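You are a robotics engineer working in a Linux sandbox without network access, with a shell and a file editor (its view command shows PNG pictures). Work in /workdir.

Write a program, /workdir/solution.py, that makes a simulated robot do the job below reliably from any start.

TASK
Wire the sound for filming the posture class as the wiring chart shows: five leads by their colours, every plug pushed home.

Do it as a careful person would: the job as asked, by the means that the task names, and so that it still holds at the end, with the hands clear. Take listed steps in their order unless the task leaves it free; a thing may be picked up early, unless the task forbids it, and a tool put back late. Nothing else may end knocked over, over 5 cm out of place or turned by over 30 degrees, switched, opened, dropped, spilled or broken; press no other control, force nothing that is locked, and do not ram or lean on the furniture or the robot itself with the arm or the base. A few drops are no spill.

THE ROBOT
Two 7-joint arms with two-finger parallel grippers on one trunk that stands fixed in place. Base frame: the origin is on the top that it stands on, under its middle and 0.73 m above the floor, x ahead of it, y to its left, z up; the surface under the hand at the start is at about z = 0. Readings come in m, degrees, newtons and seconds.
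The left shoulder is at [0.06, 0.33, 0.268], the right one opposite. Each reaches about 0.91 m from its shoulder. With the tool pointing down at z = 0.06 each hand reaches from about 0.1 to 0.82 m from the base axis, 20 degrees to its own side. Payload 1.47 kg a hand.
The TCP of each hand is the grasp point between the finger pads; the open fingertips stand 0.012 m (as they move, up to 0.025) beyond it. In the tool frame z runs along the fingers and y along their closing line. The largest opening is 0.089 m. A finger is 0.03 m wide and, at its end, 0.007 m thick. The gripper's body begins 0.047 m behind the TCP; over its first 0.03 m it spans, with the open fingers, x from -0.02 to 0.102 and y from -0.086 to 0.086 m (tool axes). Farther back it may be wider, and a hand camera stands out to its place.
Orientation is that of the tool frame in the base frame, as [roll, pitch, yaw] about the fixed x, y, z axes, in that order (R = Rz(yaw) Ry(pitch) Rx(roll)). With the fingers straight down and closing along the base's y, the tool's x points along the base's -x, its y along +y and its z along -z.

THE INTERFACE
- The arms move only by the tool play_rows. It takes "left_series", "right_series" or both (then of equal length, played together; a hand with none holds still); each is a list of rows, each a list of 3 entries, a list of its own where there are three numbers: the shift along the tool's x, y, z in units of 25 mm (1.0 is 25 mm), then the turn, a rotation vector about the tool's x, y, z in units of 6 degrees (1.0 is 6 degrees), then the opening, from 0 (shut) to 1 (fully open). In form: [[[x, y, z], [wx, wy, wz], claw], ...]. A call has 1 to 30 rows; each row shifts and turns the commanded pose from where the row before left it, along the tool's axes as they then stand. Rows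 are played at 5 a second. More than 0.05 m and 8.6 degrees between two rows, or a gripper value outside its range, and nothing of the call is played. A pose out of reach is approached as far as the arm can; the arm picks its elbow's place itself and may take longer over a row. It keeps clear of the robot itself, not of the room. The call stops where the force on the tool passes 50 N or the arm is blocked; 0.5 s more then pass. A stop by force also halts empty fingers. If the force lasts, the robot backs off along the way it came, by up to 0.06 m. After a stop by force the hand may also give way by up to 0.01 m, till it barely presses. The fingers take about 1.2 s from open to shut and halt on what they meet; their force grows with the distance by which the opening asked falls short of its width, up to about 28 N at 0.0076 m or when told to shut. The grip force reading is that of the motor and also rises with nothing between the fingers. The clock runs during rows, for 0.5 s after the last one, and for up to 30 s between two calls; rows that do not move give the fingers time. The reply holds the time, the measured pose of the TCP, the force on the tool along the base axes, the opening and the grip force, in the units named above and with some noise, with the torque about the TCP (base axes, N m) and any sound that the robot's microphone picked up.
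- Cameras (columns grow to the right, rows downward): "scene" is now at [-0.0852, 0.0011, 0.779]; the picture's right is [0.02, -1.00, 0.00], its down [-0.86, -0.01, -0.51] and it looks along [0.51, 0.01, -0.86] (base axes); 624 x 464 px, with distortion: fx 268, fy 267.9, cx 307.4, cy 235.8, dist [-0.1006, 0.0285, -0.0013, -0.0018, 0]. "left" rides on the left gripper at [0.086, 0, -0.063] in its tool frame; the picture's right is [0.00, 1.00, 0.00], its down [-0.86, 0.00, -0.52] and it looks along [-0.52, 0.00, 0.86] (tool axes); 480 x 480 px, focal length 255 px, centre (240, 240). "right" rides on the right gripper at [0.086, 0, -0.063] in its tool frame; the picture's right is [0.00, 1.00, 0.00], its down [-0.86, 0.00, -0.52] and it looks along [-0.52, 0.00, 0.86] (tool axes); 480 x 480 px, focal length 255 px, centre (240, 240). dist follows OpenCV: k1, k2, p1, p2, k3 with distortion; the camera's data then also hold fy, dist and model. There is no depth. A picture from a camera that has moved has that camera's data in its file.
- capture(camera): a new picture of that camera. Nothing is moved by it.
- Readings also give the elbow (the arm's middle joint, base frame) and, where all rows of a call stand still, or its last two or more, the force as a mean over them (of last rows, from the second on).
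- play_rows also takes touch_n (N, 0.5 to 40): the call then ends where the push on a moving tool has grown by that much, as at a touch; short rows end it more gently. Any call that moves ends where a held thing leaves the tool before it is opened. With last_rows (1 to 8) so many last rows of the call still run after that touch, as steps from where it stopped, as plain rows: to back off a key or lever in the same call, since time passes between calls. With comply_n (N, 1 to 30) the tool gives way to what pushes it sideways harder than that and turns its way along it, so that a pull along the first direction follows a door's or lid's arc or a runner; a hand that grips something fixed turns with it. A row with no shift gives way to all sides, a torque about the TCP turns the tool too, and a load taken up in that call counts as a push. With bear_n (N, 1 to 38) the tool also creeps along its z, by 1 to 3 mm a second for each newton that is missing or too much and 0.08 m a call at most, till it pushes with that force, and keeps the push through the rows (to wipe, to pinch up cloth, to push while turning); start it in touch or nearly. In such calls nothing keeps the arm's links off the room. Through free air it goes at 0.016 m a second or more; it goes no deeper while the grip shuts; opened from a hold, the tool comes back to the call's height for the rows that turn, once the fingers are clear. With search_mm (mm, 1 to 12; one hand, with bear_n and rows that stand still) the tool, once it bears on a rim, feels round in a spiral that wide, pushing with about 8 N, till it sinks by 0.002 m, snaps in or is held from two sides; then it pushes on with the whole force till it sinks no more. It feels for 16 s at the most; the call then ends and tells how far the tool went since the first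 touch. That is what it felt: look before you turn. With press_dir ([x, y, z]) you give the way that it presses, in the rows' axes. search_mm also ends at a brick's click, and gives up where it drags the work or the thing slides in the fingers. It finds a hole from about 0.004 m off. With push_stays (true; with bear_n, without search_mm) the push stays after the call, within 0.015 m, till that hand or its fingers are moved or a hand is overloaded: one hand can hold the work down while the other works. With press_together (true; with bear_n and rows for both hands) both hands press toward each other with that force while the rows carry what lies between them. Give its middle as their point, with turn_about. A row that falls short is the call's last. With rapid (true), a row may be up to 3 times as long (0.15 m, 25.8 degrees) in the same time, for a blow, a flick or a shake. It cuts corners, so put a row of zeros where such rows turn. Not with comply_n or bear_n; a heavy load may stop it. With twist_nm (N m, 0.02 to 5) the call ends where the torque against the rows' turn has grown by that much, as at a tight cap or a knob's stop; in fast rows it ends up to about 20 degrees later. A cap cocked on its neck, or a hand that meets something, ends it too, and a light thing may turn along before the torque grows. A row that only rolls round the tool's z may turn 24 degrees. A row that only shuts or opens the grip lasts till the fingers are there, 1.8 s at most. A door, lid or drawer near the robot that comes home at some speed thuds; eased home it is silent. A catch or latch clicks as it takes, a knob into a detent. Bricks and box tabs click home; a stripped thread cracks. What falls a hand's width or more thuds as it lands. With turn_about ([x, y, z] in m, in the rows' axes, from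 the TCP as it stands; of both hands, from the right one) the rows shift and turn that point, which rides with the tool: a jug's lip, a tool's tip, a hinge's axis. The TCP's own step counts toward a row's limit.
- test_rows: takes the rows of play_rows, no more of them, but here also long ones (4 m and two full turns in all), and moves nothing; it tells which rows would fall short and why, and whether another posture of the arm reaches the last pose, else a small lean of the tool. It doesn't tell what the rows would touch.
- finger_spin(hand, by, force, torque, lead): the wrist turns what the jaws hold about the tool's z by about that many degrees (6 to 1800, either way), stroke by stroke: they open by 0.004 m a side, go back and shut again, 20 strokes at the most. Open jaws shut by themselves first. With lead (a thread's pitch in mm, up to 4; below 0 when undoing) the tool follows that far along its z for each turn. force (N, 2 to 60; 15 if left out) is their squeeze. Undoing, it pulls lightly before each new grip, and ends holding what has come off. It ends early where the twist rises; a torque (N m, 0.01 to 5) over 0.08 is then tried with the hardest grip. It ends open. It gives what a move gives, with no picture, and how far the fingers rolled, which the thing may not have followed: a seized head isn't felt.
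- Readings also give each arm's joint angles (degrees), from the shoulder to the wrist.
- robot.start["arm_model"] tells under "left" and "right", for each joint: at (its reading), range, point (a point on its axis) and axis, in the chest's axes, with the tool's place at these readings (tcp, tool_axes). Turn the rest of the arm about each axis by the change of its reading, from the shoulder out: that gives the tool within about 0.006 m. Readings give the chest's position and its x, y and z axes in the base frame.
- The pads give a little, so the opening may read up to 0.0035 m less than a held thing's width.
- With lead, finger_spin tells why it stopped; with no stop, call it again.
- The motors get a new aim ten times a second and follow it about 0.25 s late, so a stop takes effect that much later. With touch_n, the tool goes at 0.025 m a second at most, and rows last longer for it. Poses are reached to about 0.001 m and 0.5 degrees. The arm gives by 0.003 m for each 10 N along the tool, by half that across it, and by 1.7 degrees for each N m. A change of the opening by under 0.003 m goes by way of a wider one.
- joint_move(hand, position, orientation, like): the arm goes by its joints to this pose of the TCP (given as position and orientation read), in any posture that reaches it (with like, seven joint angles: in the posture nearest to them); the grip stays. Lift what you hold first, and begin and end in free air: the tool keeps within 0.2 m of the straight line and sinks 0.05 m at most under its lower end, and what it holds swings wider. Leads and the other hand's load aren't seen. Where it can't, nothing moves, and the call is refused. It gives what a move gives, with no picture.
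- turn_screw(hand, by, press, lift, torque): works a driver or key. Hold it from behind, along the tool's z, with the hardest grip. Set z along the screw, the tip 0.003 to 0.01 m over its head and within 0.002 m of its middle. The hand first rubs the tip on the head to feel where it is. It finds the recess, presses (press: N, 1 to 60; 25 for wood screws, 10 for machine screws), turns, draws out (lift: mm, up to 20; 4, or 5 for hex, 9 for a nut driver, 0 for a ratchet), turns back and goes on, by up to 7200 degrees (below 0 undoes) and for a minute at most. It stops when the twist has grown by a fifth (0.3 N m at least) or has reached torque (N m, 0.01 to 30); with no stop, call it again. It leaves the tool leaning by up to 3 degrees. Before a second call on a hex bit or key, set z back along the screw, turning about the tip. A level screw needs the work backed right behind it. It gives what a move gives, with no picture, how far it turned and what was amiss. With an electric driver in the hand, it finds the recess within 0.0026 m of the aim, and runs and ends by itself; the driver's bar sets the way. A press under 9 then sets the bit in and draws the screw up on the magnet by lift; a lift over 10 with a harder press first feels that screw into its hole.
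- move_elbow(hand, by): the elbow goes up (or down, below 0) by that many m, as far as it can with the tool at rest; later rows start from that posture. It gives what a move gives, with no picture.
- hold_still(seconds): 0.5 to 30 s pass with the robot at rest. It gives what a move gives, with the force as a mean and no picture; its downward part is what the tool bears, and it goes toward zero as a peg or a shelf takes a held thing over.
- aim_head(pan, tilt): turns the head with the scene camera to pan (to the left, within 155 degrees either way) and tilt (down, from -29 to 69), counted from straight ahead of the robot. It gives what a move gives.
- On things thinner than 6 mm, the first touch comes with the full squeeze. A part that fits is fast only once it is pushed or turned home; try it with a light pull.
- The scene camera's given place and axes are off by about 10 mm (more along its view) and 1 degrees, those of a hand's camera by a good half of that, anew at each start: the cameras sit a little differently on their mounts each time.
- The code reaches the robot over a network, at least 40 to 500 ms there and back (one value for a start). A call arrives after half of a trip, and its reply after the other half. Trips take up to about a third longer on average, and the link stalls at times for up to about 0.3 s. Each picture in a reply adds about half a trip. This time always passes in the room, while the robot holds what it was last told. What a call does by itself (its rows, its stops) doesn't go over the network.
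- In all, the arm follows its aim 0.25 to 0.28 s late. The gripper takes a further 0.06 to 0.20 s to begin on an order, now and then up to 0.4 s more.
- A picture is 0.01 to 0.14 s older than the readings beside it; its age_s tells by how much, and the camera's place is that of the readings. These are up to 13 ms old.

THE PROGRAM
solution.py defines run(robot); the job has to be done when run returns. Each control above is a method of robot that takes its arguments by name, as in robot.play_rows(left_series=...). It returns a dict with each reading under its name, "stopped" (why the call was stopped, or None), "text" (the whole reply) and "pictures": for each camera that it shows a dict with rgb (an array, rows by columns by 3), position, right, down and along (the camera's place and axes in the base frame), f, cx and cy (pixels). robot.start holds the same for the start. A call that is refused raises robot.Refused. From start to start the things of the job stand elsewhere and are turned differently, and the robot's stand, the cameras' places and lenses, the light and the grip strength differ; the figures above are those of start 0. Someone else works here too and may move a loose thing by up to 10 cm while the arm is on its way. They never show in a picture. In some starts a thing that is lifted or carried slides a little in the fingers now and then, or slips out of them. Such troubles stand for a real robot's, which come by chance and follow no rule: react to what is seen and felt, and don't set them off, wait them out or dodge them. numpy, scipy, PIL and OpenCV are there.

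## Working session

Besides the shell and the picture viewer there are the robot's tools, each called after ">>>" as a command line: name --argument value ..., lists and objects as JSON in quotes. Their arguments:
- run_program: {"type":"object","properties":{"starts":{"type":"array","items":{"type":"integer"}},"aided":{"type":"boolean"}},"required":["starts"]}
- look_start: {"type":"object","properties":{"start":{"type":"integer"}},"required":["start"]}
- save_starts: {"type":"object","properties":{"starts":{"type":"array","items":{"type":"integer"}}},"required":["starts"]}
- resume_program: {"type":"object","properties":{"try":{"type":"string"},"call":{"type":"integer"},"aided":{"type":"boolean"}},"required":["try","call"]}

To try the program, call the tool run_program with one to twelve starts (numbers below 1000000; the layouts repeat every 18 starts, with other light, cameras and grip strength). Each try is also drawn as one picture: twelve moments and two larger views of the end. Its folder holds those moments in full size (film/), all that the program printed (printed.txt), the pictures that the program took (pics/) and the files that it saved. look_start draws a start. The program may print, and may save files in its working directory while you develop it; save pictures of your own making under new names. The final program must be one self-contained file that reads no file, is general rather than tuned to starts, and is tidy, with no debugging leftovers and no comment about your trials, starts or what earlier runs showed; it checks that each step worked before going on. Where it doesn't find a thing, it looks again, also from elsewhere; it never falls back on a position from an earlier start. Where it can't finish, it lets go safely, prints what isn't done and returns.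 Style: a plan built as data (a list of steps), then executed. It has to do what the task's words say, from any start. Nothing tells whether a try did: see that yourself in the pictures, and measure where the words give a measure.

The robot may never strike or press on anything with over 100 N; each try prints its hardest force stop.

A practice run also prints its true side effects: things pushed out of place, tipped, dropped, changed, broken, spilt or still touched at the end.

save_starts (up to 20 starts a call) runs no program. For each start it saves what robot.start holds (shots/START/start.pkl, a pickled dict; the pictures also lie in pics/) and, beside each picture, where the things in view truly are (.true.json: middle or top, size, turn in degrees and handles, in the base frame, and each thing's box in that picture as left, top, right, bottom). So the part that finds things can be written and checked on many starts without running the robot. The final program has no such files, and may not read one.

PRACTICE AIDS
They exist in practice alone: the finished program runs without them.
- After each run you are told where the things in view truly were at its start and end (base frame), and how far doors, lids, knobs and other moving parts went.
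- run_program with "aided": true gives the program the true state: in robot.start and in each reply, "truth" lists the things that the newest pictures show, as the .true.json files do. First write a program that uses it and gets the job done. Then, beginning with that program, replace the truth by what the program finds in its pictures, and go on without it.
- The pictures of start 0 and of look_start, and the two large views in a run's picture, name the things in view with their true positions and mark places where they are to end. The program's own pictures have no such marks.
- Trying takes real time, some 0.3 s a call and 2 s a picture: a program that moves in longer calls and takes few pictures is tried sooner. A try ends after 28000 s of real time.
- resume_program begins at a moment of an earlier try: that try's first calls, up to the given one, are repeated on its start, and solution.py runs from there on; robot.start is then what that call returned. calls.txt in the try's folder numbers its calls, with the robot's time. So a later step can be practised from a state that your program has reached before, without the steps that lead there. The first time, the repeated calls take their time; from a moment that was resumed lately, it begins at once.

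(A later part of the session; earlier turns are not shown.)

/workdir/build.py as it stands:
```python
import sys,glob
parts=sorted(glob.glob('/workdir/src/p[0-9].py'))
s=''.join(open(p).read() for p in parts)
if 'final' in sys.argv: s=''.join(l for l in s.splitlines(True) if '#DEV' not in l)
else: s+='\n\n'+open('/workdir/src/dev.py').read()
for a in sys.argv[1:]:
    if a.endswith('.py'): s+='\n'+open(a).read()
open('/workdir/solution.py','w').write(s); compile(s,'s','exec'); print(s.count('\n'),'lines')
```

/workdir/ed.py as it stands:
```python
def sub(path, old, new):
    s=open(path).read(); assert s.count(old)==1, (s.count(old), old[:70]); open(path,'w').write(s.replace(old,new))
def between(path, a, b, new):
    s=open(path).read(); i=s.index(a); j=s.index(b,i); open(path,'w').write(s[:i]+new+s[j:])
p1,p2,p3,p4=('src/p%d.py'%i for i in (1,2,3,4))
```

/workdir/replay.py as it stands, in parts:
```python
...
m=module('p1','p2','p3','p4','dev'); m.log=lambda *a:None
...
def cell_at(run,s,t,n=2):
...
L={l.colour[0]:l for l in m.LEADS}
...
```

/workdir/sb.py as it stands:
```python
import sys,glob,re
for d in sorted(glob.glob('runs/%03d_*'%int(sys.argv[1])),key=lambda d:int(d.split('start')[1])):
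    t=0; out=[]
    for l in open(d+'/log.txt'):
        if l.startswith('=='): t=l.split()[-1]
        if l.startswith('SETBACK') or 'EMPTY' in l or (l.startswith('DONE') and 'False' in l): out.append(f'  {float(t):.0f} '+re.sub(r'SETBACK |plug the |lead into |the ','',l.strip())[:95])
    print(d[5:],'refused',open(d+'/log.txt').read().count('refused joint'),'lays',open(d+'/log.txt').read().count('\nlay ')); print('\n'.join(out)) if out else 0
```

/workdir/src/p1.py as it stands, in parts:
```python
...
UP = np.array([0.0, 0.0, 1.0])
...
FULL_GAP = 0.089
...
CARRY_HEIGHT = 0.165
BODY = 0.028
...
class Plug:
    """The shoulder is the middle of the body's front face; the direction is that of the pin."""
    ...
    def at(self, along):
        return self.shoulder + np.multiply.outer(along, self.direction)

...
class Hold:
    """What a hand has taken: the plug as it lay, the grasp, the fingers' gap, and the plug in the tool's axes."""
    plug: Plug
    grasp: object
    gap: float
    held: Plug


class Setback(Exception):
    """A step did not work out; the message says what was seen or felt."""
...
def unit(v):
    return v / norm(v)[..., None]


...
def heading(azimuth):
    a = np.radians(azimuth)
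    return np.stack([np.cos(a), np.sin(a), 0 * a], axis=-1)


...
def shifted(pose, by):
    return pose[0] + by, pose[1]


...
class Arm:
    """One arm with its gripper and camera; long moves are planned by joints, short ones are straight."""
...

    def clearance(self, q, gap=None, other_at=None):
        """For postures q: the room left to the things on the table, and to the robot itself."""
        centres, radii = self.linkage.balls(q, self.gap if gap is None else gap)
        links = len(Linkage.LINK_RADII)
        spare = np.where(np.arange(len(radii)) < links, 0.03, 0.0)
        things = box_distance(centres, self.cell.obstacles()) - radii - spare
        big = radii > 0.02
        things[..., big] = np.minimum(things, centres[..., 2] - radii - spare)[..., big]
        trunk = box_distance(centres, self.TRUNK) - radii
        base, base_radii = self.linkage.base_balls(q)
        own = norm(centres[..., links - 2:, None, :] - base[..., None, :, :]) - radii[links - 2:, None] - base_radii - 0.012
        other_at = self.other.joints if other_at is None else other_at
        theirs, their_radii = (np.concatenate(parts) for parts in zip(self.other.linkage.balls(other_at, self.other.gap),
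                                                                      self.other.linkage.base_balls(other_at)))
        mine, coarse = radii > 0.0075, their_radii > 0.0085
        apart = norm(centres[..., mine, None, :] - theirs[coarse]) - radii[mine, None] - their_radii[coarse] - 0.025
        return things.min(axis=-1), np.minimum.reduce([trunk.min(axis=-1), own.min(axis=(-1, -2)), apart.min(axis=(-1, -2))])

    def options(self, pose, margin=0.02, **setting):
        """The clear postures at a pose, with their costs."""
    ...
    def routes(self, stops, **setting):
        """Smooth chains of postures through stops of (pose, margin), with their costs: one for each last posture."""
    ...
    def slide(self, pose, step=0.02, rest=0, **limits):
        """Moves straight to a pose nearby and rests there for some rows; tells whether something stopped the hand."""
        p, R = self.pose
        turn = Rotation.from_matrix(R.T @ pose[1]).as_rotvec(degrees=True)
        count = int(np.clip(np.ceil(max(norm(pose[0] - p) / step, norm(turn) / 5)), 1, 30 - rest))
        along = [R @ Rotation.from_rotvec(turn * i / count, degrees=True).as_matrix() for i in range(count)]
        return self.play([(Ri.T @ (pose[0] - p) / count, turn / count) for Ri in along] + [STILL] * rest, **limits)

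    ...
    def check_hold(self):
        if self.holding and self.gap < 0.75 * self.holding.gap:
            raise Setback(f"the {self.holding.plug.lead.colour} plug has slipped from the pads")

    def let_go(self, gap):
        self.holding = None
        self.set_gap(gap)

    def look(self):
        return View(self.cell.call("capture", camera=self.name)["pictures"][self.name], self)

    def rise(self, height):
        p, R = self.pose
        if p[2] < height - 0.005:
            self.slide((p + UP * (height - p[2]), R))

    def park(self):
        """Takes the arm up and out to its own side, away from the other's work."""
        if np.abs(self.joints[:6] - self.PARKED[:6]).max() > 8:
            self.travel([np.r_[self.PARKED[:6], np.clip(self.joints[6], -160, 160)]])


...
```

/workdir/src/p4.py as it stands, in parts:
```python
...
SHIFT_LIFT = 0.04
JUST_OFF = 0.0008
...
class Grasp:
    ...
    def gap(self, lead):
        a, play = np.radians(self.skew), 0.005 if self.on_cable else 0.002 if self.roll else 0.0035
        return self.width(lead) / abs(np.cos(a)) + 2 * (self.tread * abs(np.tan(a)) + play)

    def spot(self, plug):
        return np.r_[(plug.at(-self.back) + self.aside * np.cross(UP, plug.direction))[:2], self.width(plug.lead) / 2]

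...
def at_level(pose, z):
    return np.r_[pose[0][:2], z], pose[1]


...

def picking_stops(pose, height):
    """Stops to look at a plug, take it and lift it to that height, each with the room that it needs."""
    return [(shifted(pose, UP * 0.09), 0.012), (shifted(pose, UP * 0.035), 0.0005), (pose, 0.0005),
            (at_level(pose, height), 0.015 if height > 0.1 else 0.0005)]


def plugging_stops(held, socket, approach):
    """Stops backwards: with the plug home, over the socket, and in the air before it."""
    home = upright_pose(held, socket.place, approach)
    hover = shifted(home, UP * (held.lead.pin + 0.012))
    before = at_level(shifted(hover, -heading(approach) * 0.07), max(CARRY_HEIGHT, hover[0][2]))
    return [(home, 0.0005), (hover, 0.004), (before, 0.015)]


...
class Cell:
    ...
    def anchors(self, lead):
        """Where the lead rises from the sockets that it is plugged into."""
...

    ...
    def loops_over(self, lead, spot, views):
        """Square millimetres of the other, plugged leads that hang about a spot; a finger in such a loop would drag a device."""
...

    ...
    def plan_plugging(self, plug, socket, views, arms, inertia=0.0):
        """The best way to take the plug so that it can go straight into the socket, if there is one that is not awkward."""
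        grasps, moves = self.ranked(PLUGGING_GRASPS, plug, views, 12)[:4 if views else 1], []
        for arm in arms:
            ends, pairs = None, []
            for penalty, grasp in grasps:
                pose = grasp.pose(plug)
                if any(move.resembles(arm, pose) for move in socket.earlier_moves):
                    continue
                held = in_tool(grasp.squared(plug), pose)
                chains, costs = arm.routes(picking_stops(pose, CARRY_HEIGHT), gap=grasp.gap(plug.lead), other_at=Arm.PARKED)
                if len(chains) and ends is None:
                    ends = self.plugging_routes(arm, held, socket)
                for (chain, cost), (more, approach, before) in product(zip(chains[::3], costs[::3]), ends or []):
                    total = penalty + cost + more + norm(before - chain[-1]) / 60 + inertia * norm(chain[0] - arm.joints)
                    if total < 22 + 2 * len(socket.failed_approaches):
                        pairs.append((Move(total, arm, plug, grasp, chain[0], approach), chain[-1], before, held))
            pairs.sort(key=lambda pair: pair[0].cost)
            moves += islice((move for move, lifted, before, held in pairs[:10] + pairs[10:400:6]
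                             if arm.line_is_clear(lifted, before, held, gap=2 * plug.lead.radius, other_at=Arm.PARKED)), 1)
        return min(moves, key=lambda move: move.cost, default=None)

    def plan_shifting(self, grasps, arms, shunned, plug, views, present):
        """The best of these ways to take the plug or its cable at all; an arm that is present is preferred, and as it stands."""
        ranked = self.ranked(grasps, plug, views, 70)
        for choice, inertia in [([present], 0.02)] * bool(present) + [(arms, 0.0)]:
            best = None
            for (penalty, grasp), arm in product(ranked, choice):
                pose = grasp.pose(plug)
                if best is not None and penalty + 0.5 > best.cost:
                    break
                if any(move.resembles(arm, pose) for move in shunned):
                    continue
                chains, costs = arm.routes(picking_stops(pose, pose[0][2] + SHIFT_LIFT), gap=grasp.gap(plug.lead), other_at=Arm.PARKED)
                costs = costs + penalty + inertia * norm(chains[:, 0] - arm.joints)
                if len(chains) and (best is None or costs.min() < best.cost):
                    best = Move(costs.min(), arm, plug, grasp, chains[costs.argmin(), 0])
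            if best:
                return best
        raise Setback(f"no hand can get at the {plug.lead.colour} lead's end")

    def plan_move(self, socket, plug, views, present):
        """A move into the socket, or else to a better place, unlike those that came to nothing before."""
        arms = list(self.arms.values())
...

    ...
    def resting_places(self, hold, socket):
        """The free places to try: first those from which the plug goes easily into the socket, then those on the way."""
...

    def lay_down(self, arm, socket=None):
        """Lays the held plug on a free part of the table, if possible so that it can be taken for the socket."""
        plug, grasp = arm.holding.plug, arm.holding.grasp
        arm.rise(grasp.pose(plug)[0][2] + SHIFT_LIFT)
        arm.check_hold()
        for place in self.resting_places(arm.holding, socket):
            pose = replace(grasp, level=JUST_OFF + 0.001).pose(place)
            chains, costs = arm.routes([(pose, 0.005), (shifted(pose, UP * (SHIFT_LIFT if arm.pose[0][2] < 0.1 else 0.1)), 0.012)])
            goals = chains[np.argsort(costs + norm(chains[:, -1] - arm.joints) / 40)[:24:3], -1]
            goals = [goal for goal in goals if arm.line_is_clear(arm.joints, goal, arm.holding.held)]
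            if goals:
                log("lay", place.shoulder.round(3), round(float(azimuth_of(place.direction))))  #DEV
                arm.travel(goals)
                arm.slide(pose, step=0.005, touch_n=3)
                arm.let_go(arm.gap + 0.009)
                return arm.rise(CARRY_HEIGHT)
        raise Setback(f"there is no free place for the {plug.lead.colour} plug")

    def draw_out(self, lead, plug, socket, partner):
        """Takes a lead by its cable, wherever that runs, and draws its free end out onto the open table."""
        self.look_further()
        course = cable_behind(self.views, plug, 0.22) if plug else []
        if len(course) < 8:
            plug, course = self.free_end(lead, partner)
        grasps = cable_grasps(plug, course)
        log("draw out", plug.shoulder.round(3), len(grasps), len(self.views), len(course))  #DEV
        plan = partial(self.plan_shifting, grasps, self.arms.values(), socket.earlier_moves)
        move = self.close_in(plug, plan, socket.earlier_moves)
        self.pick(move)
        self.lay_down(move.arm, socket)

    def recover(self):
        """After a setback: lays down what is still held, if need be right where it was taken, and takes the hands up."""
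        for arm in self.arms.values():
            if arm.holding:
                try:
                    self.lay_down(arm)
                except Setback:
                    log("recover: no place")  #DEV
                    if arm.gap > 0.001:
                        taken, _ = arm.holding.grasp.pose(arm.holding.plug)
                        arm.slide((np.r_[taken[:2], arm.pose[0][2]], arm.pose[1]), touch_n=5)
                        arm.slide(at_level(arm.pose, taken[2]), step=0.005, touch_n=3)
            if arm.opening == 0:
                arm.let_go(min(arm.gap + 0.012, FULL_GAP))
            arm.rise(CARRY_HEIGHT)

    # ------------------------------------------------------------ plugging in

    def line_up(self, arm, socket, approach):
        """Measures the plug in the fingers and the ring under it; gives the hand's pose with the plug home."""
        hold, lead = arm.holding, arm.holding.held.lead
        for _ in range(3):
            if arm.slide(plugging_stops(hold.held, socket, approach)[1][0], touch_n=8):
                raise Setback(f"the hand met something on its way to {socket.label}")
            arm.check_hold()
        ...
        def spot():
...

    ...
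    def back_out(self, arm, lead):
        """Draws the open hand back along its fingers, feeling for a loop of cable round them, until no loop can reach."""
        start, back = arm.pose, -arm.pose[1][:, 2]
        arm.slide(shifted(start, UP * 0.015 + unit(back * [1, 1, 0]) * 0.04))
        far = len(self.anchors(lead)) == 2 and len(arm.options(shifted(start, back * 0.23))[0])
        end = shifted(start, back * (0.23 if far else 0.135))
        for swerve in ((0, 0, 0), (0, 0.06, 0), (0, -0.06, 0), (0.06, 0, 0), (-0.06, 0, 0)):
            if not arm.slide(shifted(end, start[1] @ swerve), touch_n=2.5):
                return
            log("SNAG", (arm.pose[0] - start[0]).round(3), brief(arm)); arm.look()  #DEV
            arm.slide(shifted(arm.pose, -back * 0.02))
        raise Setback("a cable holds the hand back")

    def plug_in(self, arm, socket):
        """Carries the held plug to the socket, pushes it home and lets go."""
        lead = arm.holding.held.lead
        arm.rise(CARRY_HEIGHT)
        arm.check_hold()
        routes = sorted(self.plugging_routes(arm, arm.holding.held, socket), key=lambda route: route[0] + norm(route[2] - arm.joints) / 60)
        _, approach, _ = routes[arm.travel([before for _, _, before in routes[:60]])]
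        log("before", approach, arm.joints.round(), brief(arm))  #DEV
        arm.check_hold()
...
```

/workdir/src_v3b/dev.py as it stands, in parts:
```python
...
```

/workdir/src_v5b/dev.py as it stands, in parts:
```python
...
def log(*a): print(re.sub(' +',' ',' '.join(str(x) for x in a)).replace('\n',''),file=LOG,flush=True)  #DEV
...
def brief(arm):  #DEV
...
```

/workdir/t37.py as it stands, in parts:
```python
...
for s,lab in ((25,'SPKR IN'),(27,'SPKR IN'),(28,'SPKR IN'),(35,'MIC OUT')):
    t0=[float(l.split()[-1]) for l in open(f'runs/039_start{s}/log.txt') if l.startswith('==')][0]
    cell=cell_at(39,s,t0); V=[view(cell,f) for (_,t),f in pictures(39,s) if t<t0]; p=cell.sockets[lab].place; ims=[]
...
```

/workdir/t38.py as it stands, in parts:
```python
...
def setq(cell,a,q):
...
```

```bash
cd /workdir && cat > e4.py <<'E'
from ed import *
sub(p1,'''    def clearance(self, q, gap=None, other_at=None):''','''    def clearance(self, q, gap=None, other_at=None, elbow_room=0.03):''')
sub(p1,"np.where(np.arange(len(radii)) < links, 0.03, 0.0)","np.where(np.arange(len(radii)) < links, elbow_room, 0.0)")
sub(p1,'''    held: Plug

''','''    held: Plug
    caught: bool = False

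''')
sub(p1,'''> 4.5:
            raise''','''> 4.5:
            self.holding.caught = True
            raise''')
between(p4,'def picking_stops(','def plugging_stops(','''def picking_routes(arm, grasp, plug, height):
    """The arm's routes to look at a plug, take it and lift it to that height; the elbow may sink on the way down."""
    pose = grasp.pose(plug)
    stops = [(shifted(pose, UP * 0.09), 0.012), (shifted(pose, UP * 0.035), 0.0005), (pose, 0.0005),
             (at_level(pose, height), 0.015 if height > 0.1 else 0.0005)]
    return arm.routes(stops, gap=grasp.gap(plug.lead), other_at=Arm.PARKED, elbow_room=0.06)


''')
sub(p4,"arm.routes(picking_stops(pose, CARRY_HEIGHT), gap=grasp.gap(plug.lead), other_at=Arm.PARKED)","picking_routes(arm, grasp, plug, CARRY_HEIGHT)")
sub(p4,"arm.routes(picking_stops(pose, pose[0][2] + SHIFT_LIFT), gap=grasp.gap(plug.lead), other_at=Arm.PARKED)","picking_routes(arm, grasp, plug, pose[0][2] + SHIFT_LIFT)")
between(p4,'    def lay_down(','            goals = chains[np.argsort','''    def lay_down(self, arm, socket=None):
        """Lays the held plug on a free part of the table, if possible so that it can be taken for the socket.

        A plug that hangs from its cable is lifted over the other cables, unless it has to come out from under a loop.
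        """
        plug, grasp = arm.holding.plug, arm.holding.grasp
        hanging = grasp.on_cable and self.loops_over(plug.lead, plug.at(-BODY / 2), self.views) < 100
        lift = np.clip(0.8 * grasp.tail * hanging, SHIFT_LIFT, 0.13)
        arm.rise(grasp.pose(plug)[0][2] + SHIFT_LIFT)
        if arm.pose[0][2] < grasp.pose(plug)[0][2] + lift - 0.005:
            arm.slide(at_level(arm.pose, grasp.pose(plug)[0][2] + lift), touch_n=3)
            log("lifted", round(lift, 3), brief(arm)); arm.look()  #DEV
        arm.check_hold()
        for place in self.resting_places(arm.holding, socket):
            pose = replace(grasp, level=JUST_OFF + 0.001).pose(place)
            above = UP * np.clip(arm.pose[0][2] - pose[0][2], lift, max(lift, 0.1)) + 0.4 * (lift - SHIFT_LIFT) * unit(place.shoulder - grasp.spot(place))
            chains, costs = arm.routes([(pose, 0.005), (shifted(pose, above), 0.012)])
''')
between(p4,'    def recover(self):','    # ------------------------------------------------------------ plugging in','''    def recover(self):
        """After a setback: lays down what is still held, where it was taken if it is caught, and takes the hands up."""
        for arm in self.arms.values():
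            if arm.holding and not arm.holding.caught:
                with suppress(Setback):
                    self.lay_down(arm)
            if arm.holding and arm.gap > 0.001:
                log("recover: no place")  #DEV
                taken, _ = arm.holding.grasp.pose(arm.holding.plug)
                arm.slide((np.r_[taken[:2], arm.pose[0][2]], arm.pose[1]), touch_n=5)
                arm.slide(at_level(arm.pose, taken[2]), step=0.005, touch_n=3)
            if arm.opening == 0:
                arm.let_go(min(arm.gap + 0.012, FULL_GAP))
                arm.draw_back(0.07 * (arm.pose[0][2] < 0.1))
            arm.rise(CARRY_HEIGHT)

''')
sub(p4,'''                arm.draw_back(0.07 * (arm.pose[0][2] < 0.1))
''','''                if arm.pose[0][2] < 0.1:
                    arm.draw_back(arm.pose[0] - 0.07 * arm.pose[1][:, 2])
''')
between(p4,'''        """Draws the open hand back along its fingers, feeling for a loop''','    def plug_in(','''        """Takes the open hand away from a plug, so far that no loop of its lead can reach the fingers."""
        start, back = arm.pose, -arm.pose[1][:, 2]
        arm.slide(shifted(start, UP * 0.015 + unit(back * [1, 1, 0]) * 0.04))
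        far = len(self.anchors(lead)) == 2 and len(arm.options(shifted(start, back * 0.23))[0])
        arm.draw_back(start[0] + back * (0.23 if far else 0.135))

''')
sub(p1,'''    def park(self):''','''    def draw_back(self, place):
        """Draws the open hand back to a place, feeling for a loop of cable round the fingers and swerving out of it."""
        R = self.pose[1]
        for swerve in ((0, 0, 0), (0, 0.06, 0), (0, -0.06, 0), (0.06, 0, 0), (-0.06, 0, 0)):
            if not self.slide((place + R @ swerve, R), touch_n=2.5):
                return
            log("SNAG", (self.pose[0] - place).round(3), brief(self)); self.look()  #DEV
            self.slide(shifted(self.pose, R[:, 2] * 0.02))
        raise Setback("a cable holds the hand back")

    def park(self):''')
E
python3 e4.py && python3 build.py && python3 lint.py | tail -5; cat > t41.py <<'E'
from t38 import *
import time
for s in map(int,sys.argv[1:]):
    for b in open(f'runs/039_start{s}/log.txt').read().split('\n==')[1:]:
        h=b.split('\n')[0].split(); t=float(h[-1]); c=h[0]; label=' '.join(h[1:-2])
        x=re.search(r'move \[ *(\S+) +(\S+) +\S+ *\] (\S+) (\w+) (\S+(?: z\d+)?) (\S+) (\S+)',b)
        if not x or 'draw out' in b or (s==25 and t>1500): continue
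        cell=cell_at(39,s,t); lead=L[c[0]]
        for a in cell.arms.values(): setq(cell,a,m.Arm.PARKED)
        plug=m.Plug(lead,np.array([float(x[1]),float(x[2]),lead.radius]),m.heading(float(x[3]))); t0=time.time()
        try: mv=cell.plan_move(cell.sockets[label],plug,cell.views,None); new=(mv.arm.name,repr(mv.grasp),str(mv.approach),round(mv.cost,1))
        except m.Setback as e: new=(str(e),0,0,0)
        if new[:3]!=(x[4],x[5],x[6]): print(s,t,c,label,x[4],x[5],x[6],x[7],'->',*new,'%.1fs'%(time.time()-t0),flush=True)
E
(python3 t41.py 25 27 28 > v/o1.txt 2>&1 &) ; python3 t41.py 29 33 35 > v/o2.txt 2>&1; sleep 20; cat v/o1.txt v/o2.txt
```

```text
1945 lines
unused local loops ranked 1330
unused local penalty plugging_routes 1337
unused local control watch 1934
unused globals {'run'}
foreign attrs on self/arm/cell/socket: set()
25 164.6 green MUSIC OUT right G(148,0,0,0)C z1 None 15.4 -> left G(33,0,50,0) None 18.5 0.8s
25 714.8 blue CAM left G(22,6,50,0) -15 13.5 -> left G(22,0,50,0) -15 12.5 0.6s
27 119.3 green MUSIC OUT right G(22,-12,50,0) 15 17.2 -> left G(22,-12,50,0) 45 15.1 0.5s
27 134.3 green MUSIC OUT right G(14,180,0,0) None 1.1 -> left G(22,-12,50,0) 45 15.1 0.5s
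27 613.3 blue CAM IN right G(22,0,50,0) None 6.8 -> right G(14,0,50,0) None 6.8 4.3s
27 1368.0 red MIC OUT right G(22,0,50,0) 45 17.3 -> left G(22,6,50,0) -45 19.8 0.7s
27 1388.1 red MIC OUT left G(22,0,50,0) 45 18.9 -> left G(22,6,50,0) -45 19.9 0.7s
28 184.5 green MUSIC left G(6,0,0,0) None 1.8 -> right G(22,0,50,0) -45 18.8 0.4s
29 366.7 blue CAM IN right G(78,0,30,0)C z1 None 8.2 -> left G(177,0,0,0)C z1 None 7.7 1.3s
29 451.1 blue CAM IN right G(22,0,50,0) -30 15.7 -> right G(22,0,50,0) -45 14.3 0.6s
29 1206.7 red MIC right G(22,0,50,0) 0 9.3 -> right G(22,0,50,0) -15 10.5 0.6s
33 100.3 green MUSIC OUT right G(14,180,0,0) None 1.4 -> right G(14,0,0,0) None 0.7 0.9s
33 236.3 green MUSIC left G(22,0,50,0) 15 13.0 -> left G(22,0,50,0) 0 13.2 0.7s
33 277.2 green MUSIC right G(22,6,50,0) 0 17.8 -> right G(22,6,50,0) -15 18.4 0.6s
33 387.0 blue CAM IN right G(22,-12,50,0) -30 20.3 -> left G(14,0,0,0) None 2.9 2.2s
33 812.9 yellow CLIP left G(22,0,50,0) 30 10.2 -> right G(22,0,50,0) 0 8.7 0.7s
35 821.9 yellow CLIP OUT left G(22,-6,50,0) -45 19.8 -> left G(22,0,50,0) -45 18.7 0.5s
35 1172.5 red MIC OUT left G(14,180,25,0) None 3.7 -> left G(22,0,50,0) -45 19.6 0.5s
35 1579.0 red MIC right G(22,0,50,0) 15 10.8 -> right G(22,0,50,0) 0 11.1 0.6s
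```

```bash
cd /workdir && echo "TIME_LIMIT = 420" > src/x_t.py && python3 build.py src/x_t.py
```

```text
1947 lines
```

>>> run_program --starts '[42,60,52,70,43,61]' --aided true

```text
start 42: the program did not end by itself; ended at 124 s after 71 calls; force stops 0; side effects: the physics blew up; tilt window is still touched; brick pier is still touched; sd purple lead is still touched; pressed on the robot itself with the arm or base; pressed on wall back with the arm or base; picture: runs/040_start42/film.png
truly, at the start (base frame, m): red lead middle [0.238, -0.01, 0.003]; red plug middle [0.237, 0.292, 0.007], turned 1.0 degrees; red plug middle [0.237, -0.312, 0.007], turned 179.0 degrees; yellow lead middle [0.14, -0.069, 0.003]; yellow plug middle [0.109, 0.168, 0.006], turned 23.0 degrees; yellow plug middle [0.171, -0.306, 0.006], turned 15.0 degrees; green lead middle [0.3, -0.099, 0.004]; green plug middle [0.3, 0.125, 0.006], turned -8.0 degrees; green plug middle [0.31, -0.322, 0.006], turned 179.0 degrees; blue lead middle [0.203, -0.08, 0.003]; blue plug middle [0.204, 0.134, 0.006], turned 178.0 degrees; blue plug middle [0.204, -0.294, 0.006], turned 3.0 degrees; purple lead middle [0.327, 0.048, 0.004]; purple plug middle [0.385, 0.308, 0.008], turned -61.0 degrees; purple plug middle [0.273, -0.214, 0.008], turned 0.0 degrees; music player middle [0.399, 0.107, 0.054], turned -103.0 degrees

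start 60: the program ran to its end; ended at 481 s after 270 calls; force stops 0; side effects: none; picture: runs/040_start60/film.png
truly, at the start (base frame, m): red lead middle [0.238, -0.01, 0.003]; red plug middle [0.237, 0.292, 0.007], turned 1.0 degrees; red plug middle [0.237, -0.312, 0.007], turned 179.0 degrees; yellow lead middle [0.14, -0.069, 0.003]; yellow plug middle [0.109, 0.168, 0.006], turned 23.0 degrees; yellow plug middle [0.171, -0.306, 0.006], turned 15.0 degrees; green lead middle [0.3, -0.099, 0.004]; green plug middle [0.3, 0.125, 0.006], turned -8.0 degrees; green plug middle [0.31, -0.322, 0.006], turned 179.0 degrees; blue lead middle [0.203, -0.08, 0.003]; blue plug middle [0.204, 0.134, 0.006], turned 178.0 degrees; blue plug middle [0.204, -0.294, 0.006], turned 3.0 degrees; purple lead middle [0.327, 0.048, 0.004]; purple plug middle [0.385, 0.308, 0.008], turned -61.0 degrees; purple plug middle [0.274, -0.213, 0.008], turned 0.0 degrees; video camera middle [0.396, -0.235, 0.058], turned -90.0 degrees
truly, at the end (base frame, m): red lead middle [0.232, -0.008, 0.003]; red plug middle [0.238, 0.294, 0.008], turned 109.0 degrees; red plug middle [0.238, -0.31, 0.008], turned 161.0 degrees; yellow lead middle [0.14, -0.069, 0.003]; yellow plug middle [0.109, 0.168, 0.006], turned 23.0 degrees; yellow plug middle [0.171, -0.306, 0.006], turned 15.0 degrees; green lead middle [0.277, -0.089, 0.004]; green plug middle [0.248, 0.133, 0.006], turned -173.0 degrees; green plug middle [0.293, -0.311, 0.006], turned 2.0 degrees; blue lead middle [0.203, -0.08, 0.003]; blue plug middle [0.204, 0.134, 0.006], turned 175.0 degrees; blue plug middle [0.204, -0.294, 0.006], turned 7.0 degrees; purple lead middle [0.271, 0.092, 0.006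]; purple plug middle [0.376, 0.31, 0.009], turned 161.0 degrees; purple plug middle [0.273, -0.078, 0.008], turned -115.0 degrees; barrel roller middle [0.22, -0.635, 0.026], turned -180.0 degrees
Setback in the step 'free the leads that run under a device': the purple lead is still held under the device with CLIP OUT.
Setback in the step 'free the leads that run under a device': the purple lead is still held under the device with CLIP OUT.
Not done: no plug is home in MIC OUT, CLIP OUT, MUSIC OUT, CAM IN, SPKR IN, CLIP, MIC, MUSIC, SPKR, CAM.

start 52: the program ran to its end; ended at 447 s after 209 calls; force stops 0; side effects: none; picture: runs/040_start52/film.png
truly, at the start (base frame, m): red lead middle [0.243, -0.057, 0.003]; red plug middle [0.277, 0.243, 0.007], turned -5.0 degrees; red plug middle [0.206, -0.357, 0.007], turned 172.0 degrees; yellow lead middle [0.2, 0.076, 0.003]; yellow plug middle [0.186, 0.314, 0.006], turned 5.0 degrees; yellow plug middle [0.214, -0.162, 0.006], turned -165.0 degrees; green lead middle [0.377, -0.092, 0.003]; green plug middle [0.357, 0.131, 0.006], turned 6.0 degrees; green plug middle [0.396, -0.315, 0.007], turned -139.0 degrees; blue lead middle [0.223, -0.111, 0.004]; blue plug middle [0.35, -0.054, 0.006], turned 57.0 degrees; blue plug middle [0.161, -0.303, 0.006], turned -12.0 degrees; purple lead middle [0.32, -0.028, 0.003]; purple plug middle [0.326, 0.239, 0.007], turned 178.0 degrees; purple plug middle [0.316, -0.295, 0.007], turned 0.0 degrees; video camera middle [0.435, -0.225, 0.059], turned -86.0 degrees
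truly, at the end (base frame, m): red lead middle [0.242, -0.057, 0.003]; red plug middle [0.278, 0.243, 0.008], turned -6.0 degrees; red plug middle [0.206, -0.357, 0.007], turned 172.0 degrees; yellow lead middle [0.2, 0.076, 0.003]; yellow plug middle [0.187, 0.315, 0.006], turned 7.0 degrees; yellow plug middle [0.214, -0.162, 0.006], turned -161.0 degrees; green lead middle [0.362, -0.063, 0.008]; green plug middle [0.275, 0.114, 0.006], turned -110.0 degrees; green plug middle [0.34, -0.27, 0.007], turned -37.0 degrees; blue lead middle [0.227, -0.111, 0.004]; blue plug middle [0.366, -0.042, 0.006], turned 63.0 degrees; blue plug middle [0.162, -0.303, 0.006], turned -13.0 degrees; purple lead middle [0.316, -0.028, 0.003]; purple plug middle [0.324, 0.239, 0.008], turned 164.0 degrees; purple plug middle [0.282, -0.292, 0.008], turned 126.0 degrees; barrel roller middle [0.27, -0.636, 0.026], turned 180.0 degrees
Setback in the step 'free the leads that run under a device': the green lead is caught on something.
Setback in the step 'free the leads that run under a device': no hand can get at the device with CAM IN.
Not done: no plug is home in MIC OUT, CLIP OUT, MUSIC OUT, CAM IN, SPKR IN, CLIP, MIC, MUSIC, SPKR, CAM.

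start 70: the program ran to its end; ended at 475 s after 245 calls; force stops 0; side effects: none; picture: runs/040_start70/film.png
truly, at the start (base frame, m): red lead middle [0.243, -0.057, 0.003]; red plug middle [0.277, 0.244, 0.007], turned -5.0 degrees; red plug middle [0.206, -0.357, 0.007], turned 172.0 degrees; yellow lead middle [0.2, 0.076, 0.003]; yellow plug middle [0.186, 0.315, 0.006], turned 5.0 degrees; yellow plug middle [0.214, -0.162, 0.006], turned -165.0 degrees; green lead middle [0.377, -0.092, 0.003]; green plug middle [0.357, 0.132, 0.006], turned 6.0 degrees; green plug middle [0.396, -0.314, 0.007], turned -139.0 degrees; blue lead middle [0.223, -0.111, 0.004]; blue plug middle [0.35, -0.054, 0.006], turned 57.0 degrees; blue plug middle [0.161, -0.303, 0.006], turned -12.0 degrees; purple lead middle [0.32, -0.028, 0.003]; purple plug middle [0.325, 0.239, 0.007], turned 178.0 degrees; purple plug middle [0.316, -0.295, 0.007], turned 0.0 degrees; video camera middle [0.435, -0.225, 0.059], turned -86.0 degrees
truly, at the end (base frame, m): red lead middle [0.242, -0.057, 0.003]; red plug middle [0.278, 0.243, 0.008], turned 1.0 degrees; red plug middle [0.207, -0.357, 0.008], turned 160.0 degrees; yellow lead middle [0.2, 0.076, 0.003]; yellow plug middle [0.187, 0.315, 0.006], turned 7.0 degrees; yellow plug middle [0.214, -0.162, 0.006], turned -162.0 degrees; green lead middle [0.323, -0.055, 0.006]; green plug middle [0.285, 0.152, 0.006], turned -20.0 degrees; green plug middle [0.325, -0.266, 0.006], turned -4.0 degrees; blue lead middle [0.229, -0.113, 0.004]; blue plug middle [0.367, -0.055, 0.006], turned 58.0 degrees; blue plug middle [0.162, -0.303, 0.006], turned -13.0 degrees; purple lead middle [0.317, -0.028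, 0.003]; purple plug middle [0.324, 0.239, 0.008], turned 3.0 degrees; purple plug middle [0.312, -0.294, 0.007], turned -176.0 degrees; barrel roller middle [0.27, -0.635, 0.026], turned -180.0 degrees
Setback in the step 'free the leads that run under a device': the green lead is still held under the device with CAM IN.
Setback in the step 'free the leads that run under a device': the green lead is caught on something.
Not done: no plug is home in MIC OUT, CLIP OUT, MUSIC OUT, CAM IN, SPKR IN, CLIP, MIC, MUSIC, SPKR, CAM.

start 43: the program ran to its end; ended at 491 s after 318 calls; force stops 0; side effects: none; picture: runs/040_start43/film.png
truly, at the start (base frame, m): red lead middle [0.316, 0.053, 0.004]; red plug middle [0.338, 0.354, 0.007], turned -3.0 degrees; red plug middle [0.296, -0.247, 0.007], turned 176.0 degrees; yellow lead middle [0.245, 0.069, 0.003]; yellow plug middle [0.299, 0.301, 0.006], turned -3.0 degrees; yellow plug middle [0.187, -0.162, 0.006], turned -5.0 degrees; green lead middle [0.35, -0.154, 0.003]; green plug middle [0.338, 0.07, 0.006], turned 7.0 degrees; green plug middle [0.361, -0.378, 0.006], turned 178.0 degrees; blue lead middle [0.25, -0.114, 0.003]; blue plug middle [0.28, 0.097, 0.006], turned 178.0 degrees; blue plug middle [0.186, -0.316, 0.006], turned -21.0 degrees; purple lead middle [0.325, -0.088, 0.003]; purple plug middle [0.335, 0.178, 0.007], turned 178.0 degrees; purple plug middle [0.321, -0.354, 0.007], turned 0.0 degrees; barrel roller middle [0.27, -0.686, 0.026], turned 180.0 degrees
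truly, at the end (base frame, m): red lead middle [0.314, 0.054, 0.004]; red plug middle [0.336, 0.354, 0.008], turned -4.0 degrees; red plug middle [0.288, -0.245, 0.008], turned 174.0 degrees; yellow lead middle [0.245, 0.068, 0.003]; yellow plug middle [0.299, 0.301, 0.006], turned -3.0 degrees; yellow plug middle [0.187, -0.164, 0.006], turned -2.0 degrees; green lead middle [0.324, -0.086, 0.039]; green plug middle [0.412, 0.042, 0.044], turned 146.0 degrees; green plug middle [0.252, -0.274, 0.008], turned 145.0 degrees; blue lead middle [0.251, -0.115, 0.003]; blue plug middle [0.279, 0.095, 0.006], turned 173.0 degrees; blue plug middle [0.185, -0.317, 0.006], turned -8.0 degrees; purple lead middle [0.324, -0.088, 0.003]; purple plug middle [0.333, 0.179, 0.008], turned 177.0 degrees; purple plug middle [0.32, -0.355, 0.008], turned 3.0 degrees; barrel roller middle [0.27, -0.686, 0.026], turned 180.0 degrees
truly, parts that move: light switch rocker turns from -7 (shut) to 7 (open) degrees: 7 at the start, 7 to 7 on the way, 7 at the end
Setback in the step 'plug the green lead into MUSIC': the pin did not find the hole.
Not done: no plug is home in MIC OUT, CLIP OUT, CAM IN, SPKR IN, CLIP, MIC, MUSIC, SPKR, CAM.

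start 61: the program ran to its end; ended at 439 s after 229 calls; force stops 0; side effects: none; picture: runs/040_start61/film.png
truly, at the start (base frame, m): red lead middle [0.316, 0.053, 0.004]; red plug middle [0.338, 0.354, 0.007], turned -3.0 degrees; red plug middle [0.296, -0.247, 0.007], turned 176.0 degrees; yellow lead middle [0.245, 0.069, 0.003]; yellow plug middle [0.298, 0.301, 0.006], turned -3.0 degrees; yellow plug middle [0.187, -0.162, 0.006], turned -5.0 degrees; green lead middle [0.35, -0.154, 0.003]; green plug middle [0.338, 0.07, 0.006], turned 7.0 degrees; green plug middle [0.361, -0.377, 0.006], turned 178.0 degrees; blue lead middle [0.251, -0.114, 0.003]; blue plug middle [0.28, 0.097, 0.006], turned 178.0 degrees; blue plug middle [0.187, -0.316, 0.006], turned -21.0 degrees; purple lead middle [0.325, -0.088, 0.003]; purple plug middle [0.335, 0.178, 0.007], turned 179.0 degrees; purple plug middle [0.321, -0.354, 0.007], turned 0.0 degrees; music player middle [0.438, 0.04, 0.054], turned -93.0 degrees
truly, at the end (base frame, m): red lead middle [0.32, 0.054, 0.003]; red plug middle [0.337, 0.355, 0.008], turned -4.0 degrees; red plug middle [0.295, -0.246, 0.008], turned 176.0 degrees; yellow lead middle [0.245, 0.069, 0.003]; yellow plug middle [0.298, 0.301, 0.006], turned -3.0 degrees; yellow plug middle [0.187, -0.162, 0.006], turned -5.0 degrees; green lead middle [0.341, -0.037, 0.119]; green plug middle [0.412, 0.042, 0.044], turned -175.0 degrees; green plug middle [0.415, -0.11, 0.06], turned 40.0 degrees; blue lead middle [0.386, -0.128, 0.054]; blue plug middle [0.281, 0.039, 0.006], turned 31.0 degrees; blue plug middle [0.418, -0.27, 0.042], turned 158.0 degrees; purple lead middle [0.328, -0.086, 0.003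]; purple plug middle [0.336, 0.181, 0.008], turned -179.0 degrees; purple plug middle [0.321, -0.354, 0.008], turned 0.0 degrees; barrel roller middle [0.27, -0.685, 0.026], turned -180.0 degrees
Not done: no plug is home in MIC OUT, CLIP OUT, SPKR IN, CLIP, MIC, SPKR, CAM.
```

```bash
cd /workdir && ls runs | tail -8 && wc -l src/*.py && python3 sb.py 40 | cut -c1-220 | tail -40
```

```text
039_start33
039_start35
040_start42
040_start43
040_start52
040_start60
040_start61
040_start70
    24 src/dev.py
   536 src/p1.py
   210 src/p2.py
   190 src/p3.py
   983 src/p4.py
    21 src/res.py
    86 src/t_job.py
    40 src/t_probe.py
    31 src/t_survey.py
    13 src/x_a.py
     1 src/x_t.py
  2135 total
040_start42 refused 0 lays 0
040_start43 refused 0 lays 4
  317 green MUSIC pin did not find hole
040_start52 refused 0 lays 2
  0 free leads that run under a device green lead is caught on something
  0 free leads that run under a device no hand can get at device with CAM IN
040_start60 refused 0 lays 2
  0 free leads that run under a device purple lead is still held under device with CLIP OUT
  0 free leads that run under a device purple lead is still held under device with CLIP OUT
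040_start61 refused 0 lays 2
040_start70 refused 0 lays 2
  0 free leads that run under a device green lead is still held under device with CAM IN
  0 free leads that run under a device green lead is caught on something
```

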